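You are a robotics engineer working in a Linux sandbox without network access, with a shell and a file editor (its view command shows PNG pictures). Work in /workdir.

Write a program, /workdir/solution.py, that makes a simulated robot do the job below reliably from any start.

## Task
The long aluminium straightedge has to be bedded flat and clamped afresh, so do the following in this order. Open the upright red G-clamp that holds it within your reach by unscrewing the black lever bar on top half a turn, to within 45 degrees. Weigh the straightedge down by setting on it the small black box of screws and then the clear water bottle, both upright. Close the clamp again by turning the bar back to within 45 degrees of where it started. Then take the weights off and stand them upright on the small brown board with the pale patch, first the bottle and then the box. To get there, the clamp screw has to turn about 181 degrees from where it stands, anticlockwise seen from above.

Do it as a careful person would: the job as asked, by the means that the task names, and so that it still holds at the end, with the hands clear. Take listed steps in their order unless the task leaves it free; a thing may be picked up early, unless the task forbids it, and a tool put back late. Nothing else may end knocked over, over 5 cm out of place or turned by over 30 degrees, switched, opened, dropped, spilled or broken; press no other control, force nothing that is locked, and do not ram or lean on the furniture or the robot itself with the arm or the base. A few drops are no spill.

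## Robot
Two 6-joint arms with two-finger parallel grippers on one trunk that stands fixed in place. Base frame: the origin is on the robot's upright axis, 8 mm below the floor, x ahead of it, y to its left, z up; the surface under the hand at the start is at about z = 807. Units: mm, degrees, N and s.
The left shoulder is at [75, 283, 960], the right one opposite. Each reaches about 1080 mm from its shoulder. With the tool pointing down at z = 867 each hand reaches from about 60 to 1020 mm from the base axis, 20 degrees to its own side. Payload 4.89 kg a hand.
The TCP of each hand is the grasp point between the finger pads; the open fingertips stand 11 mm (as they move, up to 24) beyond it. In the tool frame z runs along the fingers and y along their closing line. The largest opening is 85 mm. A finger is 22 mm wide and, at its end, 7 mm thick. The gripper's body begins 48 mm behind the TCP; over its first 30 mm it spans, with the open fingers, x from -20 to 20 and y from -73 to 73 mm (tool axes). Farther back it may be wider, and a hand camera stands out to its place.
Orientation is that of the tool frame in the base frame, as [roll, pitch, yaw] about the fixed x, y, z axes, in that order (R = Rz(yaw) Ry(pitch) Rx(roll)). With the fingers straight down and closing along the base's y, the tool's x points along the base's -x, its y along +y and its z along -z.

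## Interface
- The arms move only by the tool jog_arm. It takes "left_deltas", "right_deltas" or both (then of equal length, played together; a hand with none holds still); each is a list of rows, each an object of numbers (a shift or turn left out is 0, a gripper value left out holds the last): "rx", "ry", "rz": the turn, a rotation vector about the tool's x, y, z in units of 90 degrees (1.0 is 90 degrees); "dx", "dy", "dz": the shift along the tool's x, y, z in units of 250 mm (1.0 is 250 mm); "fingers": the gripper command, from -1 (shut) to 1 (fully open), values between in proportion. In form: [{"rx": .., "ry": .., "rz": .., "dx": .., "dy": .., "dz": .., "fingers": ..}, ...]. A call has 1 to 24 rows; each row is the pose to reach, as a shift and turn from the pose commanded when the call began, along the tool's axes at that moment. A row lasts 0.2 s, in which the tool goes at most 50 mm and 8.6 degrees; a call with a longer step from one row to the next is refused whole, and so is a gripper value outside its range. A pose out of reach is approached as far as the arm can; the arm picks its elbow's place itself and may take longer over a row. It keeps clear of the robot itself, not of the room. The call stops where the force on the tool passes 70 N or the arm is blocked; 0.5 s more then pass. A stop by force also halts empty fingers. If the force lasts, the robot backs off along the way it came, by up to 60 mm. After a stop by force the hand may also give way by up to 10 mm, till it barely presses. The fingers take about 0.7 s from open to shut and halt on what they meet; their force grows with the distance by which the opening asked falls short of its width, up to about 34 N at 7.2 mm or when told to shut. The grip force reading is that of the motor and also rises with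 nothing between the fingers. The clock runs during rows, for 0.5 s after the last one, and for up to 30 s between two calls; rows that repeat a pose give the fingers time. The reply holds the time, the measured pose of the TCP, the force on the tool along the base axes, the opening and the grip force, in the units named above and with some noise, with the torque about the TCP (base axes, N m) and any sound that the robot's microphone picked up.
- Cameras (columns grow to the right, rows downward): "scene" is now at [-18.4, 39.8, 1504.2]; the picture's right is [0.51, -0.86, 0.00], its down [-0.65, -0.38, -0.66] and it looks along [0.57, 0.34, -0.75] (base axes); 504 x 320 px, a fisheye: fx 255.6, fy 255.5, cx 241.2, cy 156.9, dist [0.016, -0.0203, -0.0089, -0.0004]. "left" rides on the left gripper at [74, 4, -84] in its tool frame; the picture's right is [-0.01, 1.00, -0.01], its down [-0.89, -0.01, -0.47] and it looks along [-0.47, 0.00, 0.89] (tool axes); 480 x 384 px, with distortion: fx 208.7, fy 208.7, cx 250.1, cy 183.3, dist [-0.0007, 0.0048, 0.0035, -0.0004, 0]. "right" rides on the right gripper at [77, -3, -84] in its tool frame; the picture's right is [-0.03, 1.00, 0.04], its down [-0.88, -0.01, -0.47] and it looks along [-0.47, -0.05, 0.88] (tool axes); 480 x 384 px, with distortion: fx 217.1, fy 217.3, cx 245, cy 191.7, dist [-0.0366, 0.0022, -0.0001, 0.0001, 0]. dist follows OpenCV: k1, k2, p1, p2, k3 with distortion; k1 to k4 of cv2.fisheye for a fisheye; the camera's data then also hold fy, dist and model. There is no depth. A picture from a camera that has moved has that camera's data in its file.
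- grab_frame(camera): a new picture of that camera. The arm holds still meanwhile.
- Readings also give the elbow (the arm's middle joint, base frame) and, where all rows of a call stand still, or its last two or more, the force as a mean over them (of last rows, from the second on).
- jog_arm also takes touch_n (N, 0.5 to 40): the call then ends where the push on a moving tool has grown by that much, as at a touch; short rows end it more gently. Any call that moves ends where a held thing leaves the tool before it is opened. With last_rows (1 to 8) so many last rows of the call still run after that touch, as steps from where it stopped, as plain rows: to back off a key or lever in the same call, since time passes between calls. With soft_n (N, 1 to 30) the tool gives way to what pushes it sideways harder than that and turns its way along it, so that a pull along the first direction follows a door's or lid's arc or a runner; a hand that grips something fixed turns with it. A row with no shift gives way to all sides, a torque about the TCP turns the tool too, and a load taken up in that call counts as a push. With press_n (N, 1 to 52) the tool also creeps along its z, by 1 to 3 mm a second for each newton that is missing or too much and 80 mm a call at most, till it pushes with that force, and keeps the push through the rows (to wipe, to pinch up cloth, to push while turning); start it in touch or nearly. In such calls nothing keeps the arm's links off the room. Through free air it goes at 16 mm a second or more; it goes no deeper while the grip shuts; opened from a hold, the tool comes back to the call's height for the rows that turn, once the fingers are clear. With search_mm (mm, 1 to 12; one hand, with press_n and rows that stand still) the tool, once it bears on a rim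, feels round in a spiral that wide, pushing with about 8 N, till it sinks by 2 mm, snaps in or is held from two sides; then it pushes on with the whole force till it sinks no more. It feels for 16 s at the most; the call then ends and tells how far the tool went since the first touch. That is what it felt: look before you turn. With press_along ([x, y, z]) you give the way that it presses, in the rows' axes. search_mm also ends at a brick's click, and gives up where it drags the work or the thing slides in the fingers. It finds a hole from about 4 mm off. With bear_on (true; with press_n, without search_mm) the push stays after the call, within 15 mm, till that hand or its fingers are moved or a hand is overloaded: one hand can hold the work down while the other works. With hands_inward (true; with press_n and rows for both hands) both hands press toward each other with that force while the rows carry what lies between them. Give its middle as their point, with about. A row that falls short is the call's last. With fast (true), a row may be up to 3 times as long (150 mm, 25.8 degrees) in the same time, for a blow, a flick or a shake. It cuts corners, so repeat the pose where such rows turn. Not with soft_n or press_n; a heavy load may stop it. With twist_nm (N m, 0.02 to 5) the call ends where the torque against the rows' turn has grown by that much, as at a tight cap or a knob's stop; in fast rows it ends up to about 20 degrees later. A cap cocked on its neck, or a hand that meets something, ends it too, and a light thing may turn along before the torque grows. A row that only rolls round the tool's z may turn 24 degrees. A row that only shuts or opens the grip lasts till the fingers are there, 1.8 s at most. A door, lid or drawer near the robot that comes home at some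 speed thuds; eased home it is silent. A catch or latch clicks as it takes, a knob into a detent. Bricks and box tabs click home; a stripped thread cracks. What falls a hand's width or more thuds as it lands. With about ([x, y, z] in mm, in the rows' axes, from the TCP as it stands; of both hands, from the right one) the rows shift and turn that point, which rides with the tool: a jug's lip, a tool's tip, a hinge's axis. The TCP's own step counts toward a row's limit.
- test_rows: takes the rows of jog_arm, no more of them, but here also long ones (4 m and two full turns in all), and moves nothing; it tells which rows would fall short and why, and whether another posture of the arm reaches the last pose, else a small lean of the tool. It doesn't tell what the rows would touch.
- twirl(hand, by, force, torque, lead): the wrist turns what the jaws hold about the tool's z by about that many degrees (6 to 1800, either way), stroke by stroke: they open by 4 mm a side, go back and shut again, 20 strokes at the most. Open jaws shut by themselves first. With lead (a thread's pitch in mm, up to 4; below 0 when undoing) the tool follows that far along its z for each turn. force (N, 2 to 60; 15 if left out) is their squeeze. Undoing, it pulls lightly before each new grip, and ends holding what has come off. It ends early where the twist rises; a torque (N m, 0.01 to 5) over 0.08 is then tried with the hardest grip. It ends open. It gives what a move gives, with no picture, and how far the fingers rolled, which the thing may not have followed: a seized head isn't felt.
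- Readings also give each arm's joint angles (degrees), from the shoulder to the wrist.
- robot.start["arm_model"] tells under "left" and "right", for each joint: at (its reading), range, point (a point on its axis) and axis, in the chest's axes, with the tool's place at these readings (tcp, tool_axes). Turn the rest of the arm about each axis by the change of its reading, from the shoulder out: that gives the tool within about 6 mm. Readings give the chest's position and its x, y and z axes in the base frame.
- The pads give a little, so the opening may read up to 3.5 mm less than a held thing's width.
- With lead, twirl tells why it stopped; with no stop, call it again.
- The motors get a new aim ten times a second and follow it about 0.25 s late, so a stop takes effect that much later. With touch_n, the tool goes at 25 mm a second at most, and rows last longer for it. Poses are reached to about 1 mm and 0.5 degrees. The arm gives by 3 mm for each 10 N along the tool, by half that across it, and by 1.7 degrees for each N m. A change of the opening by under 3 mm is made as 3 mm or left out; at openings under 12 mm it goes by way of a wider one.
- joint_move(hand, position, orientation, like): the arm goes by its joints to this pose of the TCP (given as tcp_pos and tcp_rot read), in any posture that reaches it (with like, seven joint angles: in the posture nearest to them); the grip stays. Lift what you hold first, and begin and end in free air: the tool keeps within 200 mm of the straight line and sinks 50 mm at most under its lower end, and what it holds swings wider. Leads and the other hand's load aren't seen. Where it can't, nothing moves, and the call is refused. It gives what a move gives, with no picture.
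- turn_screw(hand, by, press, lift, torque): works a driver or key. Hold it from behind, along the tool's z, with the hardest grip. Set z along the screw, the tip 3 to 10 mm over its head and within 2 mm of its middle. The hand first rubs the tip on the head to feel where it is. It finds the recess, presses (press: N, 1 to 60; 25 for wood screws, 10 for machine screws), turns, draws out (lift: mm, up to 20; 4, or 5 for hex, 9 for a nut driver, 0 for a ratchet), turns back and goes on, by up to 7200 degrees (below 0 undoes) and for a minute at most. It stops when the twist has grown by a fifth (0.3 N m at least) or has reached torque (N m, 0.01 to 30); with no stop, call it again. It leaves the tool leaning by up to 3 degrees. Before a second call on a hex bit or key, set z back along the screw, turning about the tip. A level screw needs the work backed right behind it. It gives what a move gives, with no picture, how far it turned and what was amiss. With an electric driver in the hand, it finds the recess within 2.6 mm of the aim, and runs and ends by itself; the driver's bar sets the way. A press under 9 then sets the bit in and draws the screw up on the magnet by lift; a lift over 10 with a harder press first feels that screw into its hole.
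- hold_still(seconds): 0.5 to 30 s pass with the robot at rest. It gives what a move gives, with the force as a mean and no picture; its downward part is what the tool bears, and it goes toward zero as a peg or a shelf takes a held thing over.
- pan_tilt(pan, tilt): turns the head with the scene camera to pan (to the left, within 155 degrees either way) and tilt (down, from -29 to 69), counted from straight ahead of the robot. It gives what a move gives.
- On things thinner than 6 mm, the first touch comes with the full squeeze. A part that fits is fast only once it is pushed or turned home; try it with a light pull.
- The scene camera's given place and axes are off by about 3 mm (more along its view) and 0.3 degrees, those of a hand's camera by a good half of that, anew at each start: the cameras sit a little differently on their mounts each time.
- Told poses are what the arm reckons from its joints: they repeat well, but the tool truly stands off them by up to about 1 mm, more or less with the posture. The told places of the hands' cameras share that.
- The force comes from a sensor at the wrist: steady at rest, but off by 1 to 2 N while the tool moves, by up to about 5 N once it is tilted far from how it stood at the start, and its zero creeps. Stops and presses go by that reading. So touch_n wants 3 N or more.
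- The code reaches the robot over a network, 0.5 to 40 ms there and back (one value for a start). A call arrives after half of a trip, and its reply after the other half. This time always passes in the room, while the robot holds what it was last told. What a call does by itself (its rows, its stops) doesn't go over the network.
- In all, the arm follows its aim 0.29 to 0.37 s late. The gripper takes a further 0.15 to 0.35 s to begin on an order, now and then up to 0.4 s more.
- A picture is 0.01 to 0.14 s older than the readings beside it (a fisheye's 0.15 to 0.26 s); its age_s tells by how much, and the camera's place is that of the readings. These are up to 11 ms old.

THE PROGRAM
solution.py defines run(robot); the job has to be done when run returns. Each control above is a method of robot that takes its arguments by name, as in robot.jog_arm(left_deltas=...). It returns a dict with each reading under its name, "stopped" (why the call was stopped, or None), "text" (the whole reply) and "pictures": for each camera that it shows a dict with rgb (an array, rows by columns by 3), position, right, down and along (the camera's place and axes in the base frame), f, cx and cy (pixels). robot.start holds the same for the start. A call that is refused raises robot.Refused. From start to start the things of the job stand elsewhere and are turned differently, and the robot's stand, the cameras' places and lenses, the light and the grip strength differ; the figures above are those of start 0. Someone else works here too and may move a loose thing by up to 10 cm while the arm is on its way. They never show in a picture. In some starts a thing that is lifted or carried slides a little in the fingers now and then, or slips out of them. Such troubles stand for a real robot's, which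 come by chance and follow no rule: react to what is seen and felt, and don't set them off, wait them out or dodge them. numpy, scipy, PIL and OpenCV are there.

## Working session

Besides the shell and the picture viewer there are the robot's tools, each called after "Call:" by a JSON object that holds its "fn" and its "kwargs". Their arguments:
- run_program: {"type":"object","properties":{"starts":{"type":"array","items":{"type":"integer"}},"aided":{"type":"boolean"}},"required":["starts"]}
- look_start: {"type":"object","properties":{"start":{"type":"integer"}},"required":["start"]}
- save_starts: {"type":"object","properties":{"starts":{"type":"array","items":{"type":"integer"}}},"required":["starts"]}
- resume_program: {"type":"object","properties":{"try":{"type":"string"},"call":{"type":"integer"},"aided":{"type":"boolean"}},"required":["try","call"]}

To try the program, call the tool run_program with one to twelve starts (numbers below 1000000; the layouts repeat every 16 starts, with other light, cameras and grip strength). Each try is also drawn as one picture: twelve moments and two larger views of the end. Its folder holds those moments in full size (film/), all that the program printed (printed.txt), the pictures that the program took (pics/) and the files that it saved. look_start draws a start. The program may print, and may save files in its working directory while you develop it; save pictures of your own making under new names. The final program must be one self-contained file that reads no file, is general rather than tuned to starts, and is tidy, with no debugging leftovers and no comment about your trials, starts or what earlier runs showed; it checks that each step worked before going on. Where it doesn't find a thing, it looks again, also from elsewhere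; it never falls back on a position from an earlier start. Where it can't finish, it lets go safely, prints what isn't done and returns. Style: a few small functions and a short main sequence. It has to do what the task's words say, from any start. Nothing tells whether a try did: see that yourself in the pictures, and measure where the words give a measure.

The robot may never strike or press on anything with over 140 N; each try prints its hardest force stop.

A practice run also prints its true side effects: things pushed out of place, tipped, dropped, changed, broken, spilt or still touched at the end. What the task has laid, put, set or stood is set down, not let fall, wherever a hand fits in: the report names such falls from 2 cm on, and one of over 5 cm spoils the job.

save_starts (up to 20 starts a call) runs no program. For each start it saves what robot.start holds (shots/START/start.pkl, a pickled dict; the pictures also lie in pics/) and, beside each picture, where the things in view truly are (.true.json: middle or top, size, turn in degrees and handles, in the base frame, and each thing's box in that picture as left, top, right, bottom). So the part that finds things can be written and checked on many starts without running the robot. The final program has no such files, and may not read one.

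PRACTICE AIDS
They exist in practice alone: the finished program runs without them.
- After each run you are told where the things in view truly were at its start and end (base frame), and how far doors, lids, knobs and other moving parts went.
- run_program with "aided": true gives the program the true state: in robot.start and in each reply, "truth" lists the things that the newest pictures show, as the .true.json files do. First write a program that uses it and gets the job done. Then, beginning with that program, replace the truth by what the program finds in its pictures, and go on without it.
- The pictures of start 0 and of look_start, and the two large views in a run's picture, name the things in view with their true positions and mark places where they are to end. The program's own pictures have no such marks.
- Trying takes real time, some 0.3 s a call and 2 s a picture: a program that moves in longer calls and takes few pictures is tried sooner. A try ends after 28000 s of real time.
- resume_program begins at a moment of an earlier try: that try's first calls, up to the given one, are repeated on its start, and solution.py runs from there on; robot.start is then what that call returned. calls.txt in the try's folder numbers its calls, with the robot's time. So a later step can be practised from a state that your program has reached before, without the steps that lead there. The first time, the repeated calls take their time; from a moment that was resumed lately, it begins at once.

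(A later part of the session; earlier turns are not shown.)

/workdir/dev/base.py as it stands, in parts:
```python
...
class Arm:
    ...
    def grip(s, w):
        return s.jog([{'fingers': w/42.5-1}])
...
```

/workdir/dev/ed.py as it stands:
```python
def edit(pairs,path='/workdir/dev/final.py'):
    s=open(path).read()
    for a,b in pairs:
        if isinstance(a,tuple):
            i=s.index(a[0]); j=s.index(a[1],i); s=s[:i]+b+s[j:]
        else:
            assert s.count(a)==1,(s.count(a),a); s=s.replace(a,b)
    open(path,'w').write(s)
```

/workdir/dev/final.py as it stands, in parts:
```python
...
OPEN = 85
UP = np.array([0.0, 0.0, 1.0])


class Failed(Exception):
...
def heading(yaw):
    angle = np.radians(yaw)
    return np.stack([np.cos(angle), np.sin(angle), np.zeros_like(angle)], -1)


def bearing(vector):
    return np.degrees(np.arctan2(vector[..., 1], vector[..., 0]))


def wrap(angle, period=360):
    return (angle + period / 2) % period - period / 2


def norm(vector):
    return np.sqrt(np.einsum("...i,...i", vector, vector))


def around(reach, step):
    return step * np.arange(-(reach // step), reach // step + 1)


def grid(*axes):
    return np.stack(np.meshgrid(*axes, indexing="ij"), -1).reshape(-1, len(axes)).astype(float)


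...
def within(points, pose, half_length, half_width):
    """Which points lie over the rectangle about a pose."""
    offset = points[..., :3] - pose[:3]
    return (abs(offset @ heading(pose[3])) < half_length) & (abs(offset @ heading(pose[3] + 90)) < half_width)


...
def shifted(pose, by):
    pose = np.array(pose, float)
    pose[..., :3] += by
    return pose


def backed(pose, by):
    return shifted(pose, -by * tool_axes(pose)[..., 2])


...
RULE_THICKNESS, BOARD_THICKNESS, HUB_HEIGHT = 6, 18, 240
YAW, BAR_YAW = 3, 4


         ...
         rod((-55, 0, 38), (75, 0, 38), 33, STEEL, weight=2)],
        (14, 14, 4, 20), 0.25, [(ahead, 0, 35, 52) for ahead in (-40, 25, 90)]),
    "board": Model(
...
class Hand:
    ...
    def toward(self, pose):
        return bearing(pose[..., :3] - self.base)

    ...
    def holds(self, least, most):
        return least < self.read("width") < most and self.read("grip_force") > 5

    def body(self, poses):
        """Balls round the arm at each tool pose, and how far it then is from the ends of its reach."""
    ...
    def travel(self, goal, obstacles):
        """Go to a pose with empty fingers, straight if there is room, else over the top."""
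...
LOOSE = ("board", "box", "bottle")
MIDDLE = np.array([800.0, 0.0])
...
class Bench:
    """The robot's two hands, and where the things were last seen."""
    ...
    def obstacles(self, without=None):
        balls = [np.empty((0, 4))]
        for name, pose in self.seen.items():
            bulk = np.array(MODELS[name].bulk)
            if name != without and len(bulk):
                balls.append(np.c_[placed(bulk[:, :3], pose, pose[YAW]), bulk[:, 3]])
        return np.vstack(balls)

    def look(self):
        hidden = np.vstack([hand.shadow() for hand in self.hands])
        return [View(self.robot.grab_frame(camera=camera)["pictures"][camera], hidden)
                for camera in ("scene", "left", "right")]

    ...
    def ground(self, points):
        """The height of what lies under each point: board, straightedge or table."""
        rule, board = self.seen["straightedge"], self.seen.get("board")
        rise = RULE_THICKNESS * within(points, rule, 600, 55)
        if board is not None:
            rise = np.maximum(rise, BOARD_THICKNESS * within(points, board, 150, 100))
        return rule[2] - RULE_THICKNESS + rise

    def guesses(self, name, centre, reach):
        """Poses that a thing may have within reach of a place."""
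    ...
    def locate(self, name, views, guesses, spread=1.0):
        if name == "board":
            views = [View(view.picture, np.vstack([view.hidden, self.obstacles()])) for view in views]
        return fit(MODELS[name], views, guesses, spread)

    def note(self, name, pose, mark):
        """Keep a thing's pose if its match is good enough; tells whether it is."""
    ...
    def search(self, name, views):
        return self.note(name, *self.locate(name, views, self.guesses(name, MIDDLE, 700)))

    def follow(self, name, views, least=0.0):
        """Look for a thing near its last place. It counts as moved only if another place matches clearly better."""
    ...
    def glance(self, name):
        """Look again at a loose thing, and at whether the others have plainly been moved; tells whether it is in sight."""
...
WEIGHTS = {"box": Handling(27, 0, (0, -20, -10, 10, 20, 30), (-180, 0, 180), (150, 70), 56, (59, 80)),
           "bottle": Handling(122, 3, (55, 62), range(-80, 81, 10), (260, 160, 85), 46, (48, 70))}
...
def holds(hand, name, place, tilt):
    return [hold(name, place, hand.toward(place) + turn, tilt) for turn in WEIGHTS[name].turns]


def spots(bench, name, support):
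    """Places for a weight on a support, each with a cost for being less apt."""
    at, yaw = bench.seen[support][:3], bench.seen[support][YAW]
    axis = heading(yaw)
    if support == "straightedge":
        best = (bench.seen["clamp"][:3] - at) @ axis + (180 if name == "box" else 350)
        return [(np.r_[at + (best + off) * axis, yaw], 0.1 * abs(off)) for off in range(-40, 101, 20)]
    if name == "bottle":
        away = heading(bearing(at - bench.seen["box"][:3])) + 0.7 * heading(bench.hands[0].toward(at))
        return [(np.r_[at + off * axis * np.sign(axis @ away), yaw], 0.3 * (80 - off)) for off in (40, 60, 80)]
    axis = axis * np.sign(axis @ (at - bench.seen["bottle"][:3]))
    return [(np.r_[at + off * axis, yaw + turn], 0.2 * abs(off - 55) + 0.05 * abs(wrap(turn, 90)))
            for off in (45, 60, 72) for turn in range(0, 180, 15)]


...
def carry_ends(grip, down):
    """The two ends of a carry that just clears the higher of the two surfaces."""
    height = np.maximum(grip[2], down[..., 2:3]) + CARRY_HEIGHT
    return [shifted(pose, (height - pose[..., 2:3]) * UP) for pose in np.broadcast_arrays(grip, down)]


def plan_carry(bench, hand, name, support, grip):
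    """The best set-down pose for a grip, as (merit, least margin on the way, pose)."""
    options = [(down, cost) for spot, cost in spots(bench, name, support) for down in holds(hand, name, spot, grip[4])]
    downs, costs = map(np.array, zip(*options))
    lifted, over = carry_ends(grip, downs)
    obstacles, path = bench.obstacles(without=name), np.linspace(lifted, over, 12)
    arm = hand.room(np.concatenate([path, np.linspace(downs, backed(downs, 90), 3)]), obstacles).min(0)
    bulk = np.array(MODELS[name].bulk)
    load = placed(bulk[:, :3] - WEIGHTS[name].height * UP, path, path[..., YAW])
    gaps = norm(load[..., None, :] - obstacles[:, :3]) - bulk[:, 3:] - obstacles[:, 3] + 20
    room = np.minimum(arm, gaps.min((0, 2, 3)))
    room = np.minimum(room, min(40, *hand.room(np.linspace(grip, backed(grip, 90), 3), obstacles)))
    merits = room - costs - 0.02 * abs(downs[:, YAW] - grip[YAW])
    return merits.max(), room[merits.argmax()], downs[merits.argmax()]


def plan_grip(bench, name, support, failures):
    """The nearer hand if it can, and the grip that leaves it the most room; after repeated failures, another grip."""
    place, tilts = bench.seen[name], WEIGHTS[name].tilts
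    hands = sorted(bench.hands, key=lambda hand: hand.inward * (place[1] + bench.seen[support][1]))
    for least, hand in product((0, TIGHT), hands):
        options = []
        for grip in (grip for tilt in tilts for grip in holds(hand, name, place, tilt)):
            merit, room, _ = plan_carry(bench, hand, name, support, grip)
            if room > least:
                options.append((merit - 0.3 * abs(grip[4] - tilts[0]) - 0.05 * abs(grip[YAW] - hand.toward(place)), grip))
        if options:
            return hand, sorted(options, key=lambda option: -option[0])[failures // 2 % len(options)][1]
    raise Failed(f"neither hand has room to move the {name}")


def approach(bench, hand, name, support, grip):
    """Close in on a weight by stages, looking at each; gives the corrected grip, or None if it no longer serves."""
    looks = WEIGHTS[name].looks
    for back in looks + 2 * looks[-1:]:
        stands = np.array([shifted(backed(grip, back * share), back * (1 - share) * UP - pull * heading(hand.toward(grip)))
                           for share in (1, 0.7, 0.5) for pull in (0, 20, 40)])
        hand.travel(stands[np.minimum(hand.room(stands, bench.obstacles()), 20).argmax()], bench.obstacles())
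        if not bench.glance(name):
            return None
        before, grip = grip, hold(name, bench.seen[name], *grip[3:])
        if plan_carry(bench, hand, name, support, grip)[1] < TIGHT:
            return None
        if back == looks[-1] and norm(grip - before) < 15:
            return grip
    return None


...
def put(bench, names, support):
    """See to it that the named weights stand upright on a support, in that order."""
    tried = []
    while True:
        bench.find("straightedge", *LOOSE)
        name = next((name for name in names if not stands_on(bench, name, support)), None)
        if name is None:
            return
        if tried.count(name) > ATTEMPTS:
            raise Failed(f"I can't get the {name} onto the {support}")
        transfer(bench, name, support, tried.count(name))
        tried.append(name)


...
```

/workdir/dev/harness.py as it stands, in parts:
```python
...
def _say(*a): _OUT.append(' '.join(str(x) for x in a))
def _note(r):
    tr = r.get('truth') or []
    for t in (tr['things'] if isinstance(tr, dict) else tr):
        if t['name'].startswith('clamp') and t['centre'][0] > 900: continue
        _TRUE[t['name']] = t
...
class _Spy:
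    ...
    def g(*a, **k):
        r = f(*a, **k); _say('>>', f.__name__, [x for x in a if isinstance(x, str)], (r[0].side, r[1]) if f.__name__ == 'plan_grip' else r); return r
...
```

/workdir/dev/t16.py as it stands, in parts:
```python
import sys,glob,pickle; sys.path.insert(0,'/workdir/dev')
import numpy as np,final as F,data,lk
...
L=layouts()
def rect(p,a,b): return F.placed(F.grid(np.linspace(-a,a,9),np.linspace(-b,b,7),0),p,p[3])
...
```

```bash
cd /workdir; awk 'length>120{print FILENAME": "FNR": "length": "$0}' dev/final.py; wc -l dev/final.py; python -m pyflakes dev/final.py 2>&1 | head; sed -n '/^class Bench/,/^# -* the clamp/p' dev/final.py
```

```text
dev/final.py: 387: 123:             poses = grid(np.arange(-450, 100, step), around(36, step), HUB_HEIGHT, around(180, turn), around(90, 30), 0, 0)
dev/final.py: 430: 123:             while missing and (self.follow(missing[0], views) or self.search(missing[0], views) or missing[0] == "router"):
dev/final.py: 437: 123:         """Look again at a loose thing, and at whether the others have plainly been moved; tells whether it is in sight."""
dev/final.py: 595: 122:                 options.append((merit - 0.3 * abs(grip[4] - tilts[0]) - 0.05 * abs(grip[YAW] - hand.toward(place)), grip))
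dev/final.py: 605: 123:         stands = np.array([shifted(backed(grip, back * share), back * (1 - share) * UP - pull * heading(hand.toward(grip)))
dev/final.py: 653: 126:         if support not in LOOSE or not bench.follow(support, bench.look()) or norm((bench.seen[support] - aimed_at)[:2]) < 15:
707 dev/final.py
python3.13: No module named pyflakes
class Bench:
    """The robot's two hands, and where the things were last seen."""

    def __init__(self, robot):
        self.robot, self.hands, self.seen = robot, [Hand(robot, "left"), Hand(robot, "right")], {}

    def obstacles(self, without=None):
        balls = [np.empty((0, 4))]
        for name, pose in self.seen.items():
            bulk = np.array(MODELS[name].bulk)
            if name != without and len(bulk):
                balls.append(np.c_[placed(bulk[:, :3], pose, pose[YAW]), bulk[:, 3]])
        return np.vstack(balls)

    def look(self):
        hidden = np.vstack([hand.shadow() for hand in self.hands])
        return [View(self.robot.grab_frame(camera=camera)["pictures"][camera], hidden)
                for camera in ("scene", "left", "right")]

    def stand_back(self, lookout=LOOKOUTS[0]):
        (pan, tilt), *poses = lookout
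        self.robot.pan_tilt(pan=pan, tilt=tilt)
        for hand, pose in zip(self.hands, poses):
            hand.travel(np.array(pose, float), self.obstacles())
        self.robot.hold_still(seconds=0.5)

    def ground(self, points):
        """The height of what lies under each point: board, straightedge or table."""
        rule, board = self.seen["straightedge"], self.seen.get("board")
        rise = RULE_THICKNESS * within(points, rule, 600, 55)
        if board is not None:
            rise = np.maximum(rise, BOARD_THICKNESS * within(points, board, 150, 100))
        return rule[2] - RULE_THICKNESS + rise

    def guesses(self, name, centre, reach):
        """Poses that a thing may have within reach of a place."""
        _, step, _, turn = MODELS[name].spacing[:4]
        if name == "straightedge":
            return grid(MIDDLE[0], centre[1] + around(reach, step), (785, 810, 835), around(45, turn))
        rule = self.seen["straightedge"]
        if name == "clamp":
            poses = grid(np.arange(-450, 100, step), around(36, step), HUB_HEIGHT, around(180, turn), around(90, 30), 0, 0)
            return np.c_[placed(poses[:, :3], rule, rule[YAW]), poses[:, 3:]]
        yaws = around(90 if name == "box" else 180, turn) if turn else 0
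        poses = grid(centre[0] + around(min(reach, 420), step), centre[1] + around(reach, step), 0, yaws)
        poses[:, 2] = rule[2] - RULE_THICKNESS + BOARD_THICKNESS if name == "board" else self.ground(poses)
        others = self.obstacles(without=name) if name != "board" else np.empty((0, 4))
        return poses[(norm(poses[:, None, :3] + 30 * UP - others[:, :3]) > others[:, 3]).all(1)]

    def locate(self, name, views, guesses, spread=1.0):
        if name == "board":
            views = [View(view.picture, np.vstack([view.hidden, self.obstacles()])) for view in views]
        return fit(MODELS[name], views, guesses, spread)

    def note(self, name, pose, mark):
        """Keep a thing's pose if its match is good enough; tells whether it is."""
        if mark < MODELS[name].enough:
            return False
        self.seen[name] = pose
        if name in LOOSE:
            pose[2] = self.ground(pose)
        return True

    def note_held(self, name, hand):
        self.seen[name] = np.r_[hand.pose[:2], self.ground(hand.pose), hand.pose[YAW]]

    def search(self, name, views):
        return self.note(name, *self.locate(name, views, self.guesses(name, MIDDLE, 700)))

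    def follow(self, name, views, least=0.0):
        """Look for a thing near its last place. It counts as moved only if another place matches clearly better."""
        if name not in self.seen:
            return False
        still = self.locate(name, views, np.tile(self.seen[name], (12, 1)), spread=0.3)
        moved = self.locate(name, views, self.guesses(name, self.seen[name], 130))
        pose, mark = moved if moved[1] > still[1] + 0.1 else still
        return mark >= least and self.note(name, pose, mark)

    def find(self, *names):
        """Stand back and look for things, from other places too if need be. Only the router may be absent."""
        missing = list(names)
        for lookout in LOOKOUTS:
            self.stand_back(lookout)
            views = self.look()
            while missing and (self.follow(missing[0], views) or self.search(missing[0], views) or missing[0] == "router"):
                missing.pop(0)
            if not missing:
                return self.stand_back()
        raise Failed(f"I can't see the {missing[0]} standing anywhere")

    def glance(self, name):
        """Look again at a loose thing, and at whether the others have plainly been moved; tells whether it is in sight."""
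        views = self.look()
        for other in LOOSE:
            before = self.seen[other]
            if other != name and self.follow(other, views, least=0.45) and norm((self.seen[other] - before)[:2]) < 45:
                self.seen[other] = before
        return self.follow(name, views)


# ---------------------------------------------------------------- the clamp
```

```bash
cd /workdir; cat > dev/t17.py <<'E'
from t16 import *
def rel(k,n):
    c=L[k]['clamp'];y=L[k]['straightedge'][3];d=L[k][n][:3]-c[:3]
    return np.array([d@F.heading(y),d@F.heading(y+90),F.wrap(L[k][n][3]-y,180)])
def make(seed):
    rng=np.random.default_rng(seed);k=seed%16
    S={n:p.copy() for n,p in L[k].items() if n not in F.LOOSE};c=S['clamp'];y=S['straightedge'][3]
    b=F.Bench(R);b.seen=S
    for n in F.LOOSE:
        for _ in range(500):
            r=rel(rng.integers(16),n)[:2]+rng.uniform(-30,30,2)
            p=np.r_[(c[:3]+r[0]*F.heading(y)+r[1]*F.heading(y+90))[:2],L[k][n][2],rng.uniform(-180,180)]
            pts=rect(p,*dict(box=(60,40),bottle=(33,33),board=(155,105))[n]);o=b.obstacles()
            if n=='bottle' and F.norm((p-S['box'])[:2])<135: continue
            if not F.within(pts,S['straightedge'],600,58).any() and (F.norm(pts[:,None]+25*F.UP-o[:,:3])>o[:,3]+15).all(): break
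        S[n]=p
    return b
def sim2(seed):
    b=make(seed);out='%3d '%seed+' '.join(str(b.seen[n][[0,1,3]]) for n in('clamp',)+F.LOOSE);worst=99
    for n,s in(('box','straightedge'),('bottle','straightedge'),('bottle','board'),('box','board')):
        try: h,g=F.plan_grip(b,n,s,0)
        except F.Failed as e: out+=' FAIL %s %s'%(n,s); worst=-99; break
        m,room,down=F.plan_carry(b,h,n,s,g)
        out+=' | %s y%4.0f t%3.0f r%3.0f'%(h.side[0],g[3],g[4],room); worst=min(worst,room)
        b.seen[n]=np.r_[down[:2],b.ground(down),down[3]]
    return worst,out
if __name__=='__main__':
    if len(sys.argv)>2:
        for n in F.LOOSE: print(n,' '.join(str(rel(k,n)) for k in range(16)))
    with Pool(2) as p:
        r=p.map(sim2,range(int(sys.argv[1])))
        print(len(r),[int(sum(w<t for w,o in r)) for t in(-50,0,10)])
        for w,o in r:
            if w<0: print(o)
E
time OMP_NUM_THREADS=1 python dev/t17.py 256 1
```

```text
board [ 98. 326.  -5.] [ 82. 277.  82.] [132. 391.  52.] [127. 288. -86.] [207. 344. -87.] [ 79. 273. -83.] [403. 199. -12.] [389. 235.  12.] [113. 279. -14.] [135. 352.  39.] [160. 214.  88.] [ 97. 397.  76.] [384. 220. -18.] [104. 321.   5.] [116. 366.   1.] [182. 233. -10.]
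box [ 228. -279.   83.] [ 224. -250.   83.] [ 247. -278.  -86.] [ 251. -278.  -89.] [ 208. -163.  -80.] [ 144. -269.    4.] [ 207. -259.  -77.] [ 148. -215.  -85.] [ 195. -107.    8.] [ 242. -146.   82.] [ 102. -145.  -26.] [ 151. -215.  -55.] [ 254. -158.   60.] [ 208. -293.    9.] [ 245. -201.   73.] [ 135. -114.  -37.]
bottle [ 459. -252.  -45.] [ 491. -178.   46.] [ 394. -301.   86.] [ 387. -125.   77.] [ 354. -183.    5.] [ 318. -180.  -62.] [ 373. -243.   33.] [ 324. -154.  -14.] [ 352. -226.  -11.] [ 389. -239.  -24.] [ 337. -225.   74.] [ 355. -310.   -7.] [ 472. -173.    8.] [ 410. -213.   39.] [ 403. -186.  -52.] [ 387. -237.  -23.]
256 [1, 1, 33]
 44 [568.  23. 127.] [717. 228. 169.] [ 768. -209. -121.] [1066. -156.  164.] | r y  59 t  0 r 37 | r y  15 t 55 r 40 | l y -34 t 55 r 29 FAIL box board
real	5m24.720s
user	10m25.923s
sys	0m0.630s
```

```bash
cd /workdir; cat > dev/t18.py <<'E'
from t17 import *
for seed in map(int,sys.argv[1:]):
  b=make(seed)
  for n,s in(('box','straightedge'),('bottle','straightedge'),('bottle','board')):
    h,g=F.plan_grip(b,n,s,0);m,room,down=F.plan_carry(b,h,n,s,g);b.seen[n]=np.r_[down[:2],b.ground(down),down[3]]
  print(b.seen)
  h=b.hands[0];o=b.obstacles(without='box')
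  for t in F.WEIGHTS['box'].tilts:
    for g in F.holds(h,'box',b.seen['box'],t):
        m,room,down=F.plan_carry(b,h,'box','board',g)
        if room<-60: continue
        P=np.vstack([g,np.linspace(*F.carry_ends(g,down),12),down,F.backed(down,90)]);B,sp=h.body(P)
        G=F.norm(B[...,None,:3]-o[:,:3])-B[...,None,3]-o[:,3];i=np.unravel_index(G.argmin(),G.shape)
        print(g,down,'%.0f'%room,'arm %.0f'%G.min(),[int(x) for x in i],o[i[2]],'spare %.0f'%sp.min())
E
cd dev; OMP_NUM_THREADS=1 python t18.py 44
```

```text
{'straightedge': array([800.,  17., 798.,  -1.]), 'clamp': array([ 568.,   23., 1036.,  127.,   56.,    0.,    0.]), 'router': array([ 541., -279.,  789.,  -36.]), 'board': array([717., 228., 810., 169.]), 'box': array([828.,  16., 798.,  -1.]), 'bottle': array([793., 215., 810., -36.])}
[ 828.   16.  825. -181.    0.] [658. 240. 837.  64.   0.] -17 arm -17 [0, 1, 34] [ 793.  215. 1017.   22.] spare 6
[828.  16. 825.  -1.   0.] [658. 240. 837. -11.   0.] -17 arm -17 [0, 1, 34] [ 793.  215. 1017.   22.] spare 90
[ 828.   16.  825. -181.  -20.] [ 658.  240.  837. -176.  -20.] -46 arm -38 [2, 3, 18] [ 608.   53. 1036.   20.] spare -11
[ 828.   16.  825. -181.  -10.] [ 646.  242.  837. -176.  -10.] -13 arm -13 [0, 1, 34] [ 793.  215. 1017.   22.] spare -12
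[828.  16. 825.  -1. -10.] [658. 240. 837. -11. -10.] -43 arm -12 [7, 20, 32] [793. 215. 930.  36.] spare 8
[ 828.   16.  825. -181.   10.] [ 658.  240.  837. -191.   10.] -43 arm -34 [11, 6, 32] [793. 215. 930.  36.] spare -43
[828.  16. 825.  -1.  10.] [658. 240. 837. -11.  10.] -13 arm -13 [0, 1, 34] [ 793.  215. 1017.   22.] spare 169
[828.  16. 825.  -1.  20.] [658. 240. 837. -11.  20.] -46 arm -38 [1, 3, 18] [ 608.   53. 1036.   20.] spare 188
[828.  16. 825.  -1.  30.] [658. 240. 837. -11.  30.] -48 arm -44 [1, 3, 18] [ 608.   53. 1036.   20.] spare 131
```

```bash
cd /workdir; cat > /tmp/e.py <<'E'
import sys; sys.path.insert(0,'/workdir/dev')
from ed import edit
edit([
(('''        away = heading(bearing(at - bench.seen["box"]''','''    axis = axis * np.sign(axis @ (at - bench.seen["bottle"]'''),
'''        box = bench.seen["box"][:3]
        axis = axis * np.sign(axis @ (heading(bearing(at - box)) + 0.7 * heading(bench.hands[0].toward(at))))
        places = [(at + off * axis + aside * heading(yaw + 90), 0.3 * (80 - off) + 0.1 * abs(aside))
                  for off in (40, 60, 80) for aside in (-30, 0, 30)]
        return [(np.r_[place, yaw], cost + 0.3 * max(0, 270 - norm(place - box))) for place, cost in places]
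'''),
('''(14, 14, 4, 20), 0.25,''','''(14, 14, 4, 20), 0.35,'''),
('''        bench.find("straightedge", *LOOSE)''','''        bench.find("straightedge", "router", *LOOSE)'''),
('''            poses = grid(np.arange(-450, 100, step), around(36, step), HUB_HEIGHT, around(180, turn), around(90, 30), 0, 0)
''','''            along, across = np.arange(-450, 100, step), around(36, step)
            poses = grid(along, across, HUB_HEIGHT, around(180, turn), around(90, 30), 0, 0)
'''),
('''    def locate(self, name, views, guesses, spread=1.0):
''','''    def locate(self, name, views, guesses, spread=1.0):
        """Fit a thing to the views; the flat board only where nothing else hides it."""
'''),
('''    def search(self, name, views):
        return self.note(name, *self.locate(name, views, self.guesses(name, MIDDLE, 700)))

''',''),
('''    def find(self, *names):''','''    def search(self, name, views):
        return self.follow(name, views) or self.note(name, *self.locate(name, views, self.guesses(name, MIDDLE, 700)))

    def find(self, *names):'''),
('''(self.follow(missing[0], views) or self.search(missing[0], views) or''','''(self.search(missing[0], views) or'''),
('''Look again at a loose thing, and at whether the others have plainly been moved; tells whether it is in sight.''','''Look again at a loose thing, noting if another has plainly been moved; tells whether it is in sight.'''),
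('''            if room > least:
                options.append((merit - 0.3 * abs(grip[4] - tilts[0]) - 0.05 * abs(grip[YAW] - hand.toward(place)), grip))
''','''            strain = 0.3 * abs(grip[TILT] - tilts[0]) + 0.05 * abs(grip[YAW] - hand.toward(place))
            if room > least:
                options.append((merit - strain, grip))
'''),
('spot, grip[4])]','spot, grip[TILT])]'),
('YAW, BAR_YAW = 3, 4\n',''),
('UP = np.array([0.0, 0.0, 1.0])\n','UP = np.array([0.0, 0.0, 1.0])\nYAW, TILT, BAR_YAW = 3, 4, 4\n'),
('''    options = [(down, cost) for spot, cost in spots(bench, name, support) for down in holds(hand, name, spot, grip[TILT])]
''','''    options = [(down, cost) for spot, cost in spots(bench, name, support)
               for down in holds(hand, name, spot, grip[TILT])]
'''),
(('def approach(','        if not bench.glance(name):'),'''def hover(bench, hand, grip, back):
    """Go to about so far behind a grip, or more above it where the arm has no room for that."""
    inward = -heading(hand.toward(grip))
    poses = np.array([shifted(backed(grip, back * share), back * (1 - share) * UP + pull * inward)
                      for share in (1, 0.7, 0.5) for pull in (0, 20, 40)])
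    hand.travel(poses[np.minimum(hand.room(poses, bench.obstacles()), 20).argmax()], bench.obstacles())


def approach(bench, hand, name, support, grip):
    """Close in on a weight by stages, looking at each; gives the corrected grip, or None if it no longer serves."""
    looks = WEIGHTS[name].looks
    for back in looks + 2 * looks[-1:]:
        hover(bench, hand, grip, back)
'''),
('''        if support not in LOOSE or not bench.follow(support, bench.look()) or norm((bench.seen[support] - aimed_at)[:2]) < 15:
''','''        if support in LOOSE:
            bench.follow(support, bench.look())
        if norm((bench.seen[support] - aimed_at)[:2]) < 15:
'''),
])
edit([("        if t['name'].startswith('clamp') and","        if t['name'] == 'clamp pad' and t['now'] > 60 and not any('PAD' in o for o in _OUT): _say('PAD', t['centre'], t['now'])\n        if t['name'].startswith('clamp') and")],'/workdir/dev/harness.py')
E
python /tmp/e.py; awk 'length>120{print FNR": "length}' dev/final.py; cat dev/final.py dev/harness.py > solution.py; cd dev; OMP_NUM_THREADS=1 python t18.py 44 | cut -c1-150 | head -4;  OMP_NUM_THREADS=1 python t16.py 0 | cut -c1-3,24-
```

```text
{'straightedge': array([800.,  17., 798.,  -1.]), 'clamp': array([ 568.,   23., 1036.,  127.,   56.,    0.,    0.]), 'router': array([ 541., -279.,  7
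[ 828.   16.  825. -181.    0.] [658. 240. 837. -11.   0.] -2 arm -2 [6, 6, 32] [798. 244. 930.  36.] spare 6
[828.  16. 825.  -1.   0.] [658. 240. 837. -11.   0.] -1 arm -1 [0, 1, 34] [ 798.  244. 1017.   22.] spare 90
[ 828.   16.  825. -181.  -20.] [ 658.  240.  837. -176.  -20.] -46 arm -38 [2, 3, 18] [ 608.   53. 1036.   20.] spare -11
[0,, 8, 9, 10, 11, 12, 13, 14, 15]
 0 | r y  87 t-10 r 40 | r y  16 t 55 r 40 | l y -33 t 55 r 40 | l y   4 t-20 r 40
 1 | r y  87 t 10 r 18 | r y  21 t 55 r 40 | l y -28 t 55 r 30 | l y   4 t  0 r 35
 2 | r y  95 t-10 r 39 | r y   8 t 55 r 40 | l y -37 t 55 r 40 | l y   1 t-10 r 40
 3 | r y  96 t  0 r 14 | l y -65 t 55 r 40 | l y -28 t 55 r 38 | l y   5 t-10 r 40
 4 | r y  95 t-10 r 40 | r y  17 t 55 r 40 | l y -48 t 55 r 40 | l y  -5 t-10 r 39
 5 | r y   5 t-10 r 31 | r y  20 t 55 r 40 | l y -35 t 55 r 40 | l y   1 t-10 r 27
 6 | r y -76 t-10 r 40 | r y  12 t 55 r 40 | l y -37 t 55 r 40 | l y   1 t-10 r 40
 7 | r y 101 t  0 r 18 | l y -89 t 55 r 39 | l y -30 t 55 r 40 | l y   6 t-10 r 40
 8 | l y  10 t-10 r 24 | r y  18 t 55 r 40 | l y -31 t 55 r 40 | l y   2 t-20 r 29
 9 | r y  80 t-10 r 40 | r y  14 t 55 r 40 | l y -46 t 55 r 40 | l y  -2 t-10 r 40
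10 | l y -24 t-20 r  9 | r y  18 t 55 r 40 | l y -32 t 55 r 40 | l y   2 t-20 r 21
11 | l y -51 t-10 r  7 | r y  27 t 55 r 40 | l y -29 t 55 r 40 | l y   4 t-20 r 40
12 | r y  59 t  0 r 37 | r y  15 t 55 r 40 | l y -44 t 55 r 40 | l y  -1 t  0 r 33
13 | r y   3 t-20 r 40 | r y   9 t 55 r 40 | l y -41 t 55 r 40 | l y  -6 t-10 r 11
14 | r y  75 t  0 r 36 | r y  16 t 55 r 40 | l y -35 t 55 r 39 | l y   2 t  0 r 36
15 | r y -33 t-10 r 13 | r y  17 t 55 r 40 | l y -32 t 55 r 40 | l y   4 t-20 r 33
0 [
```

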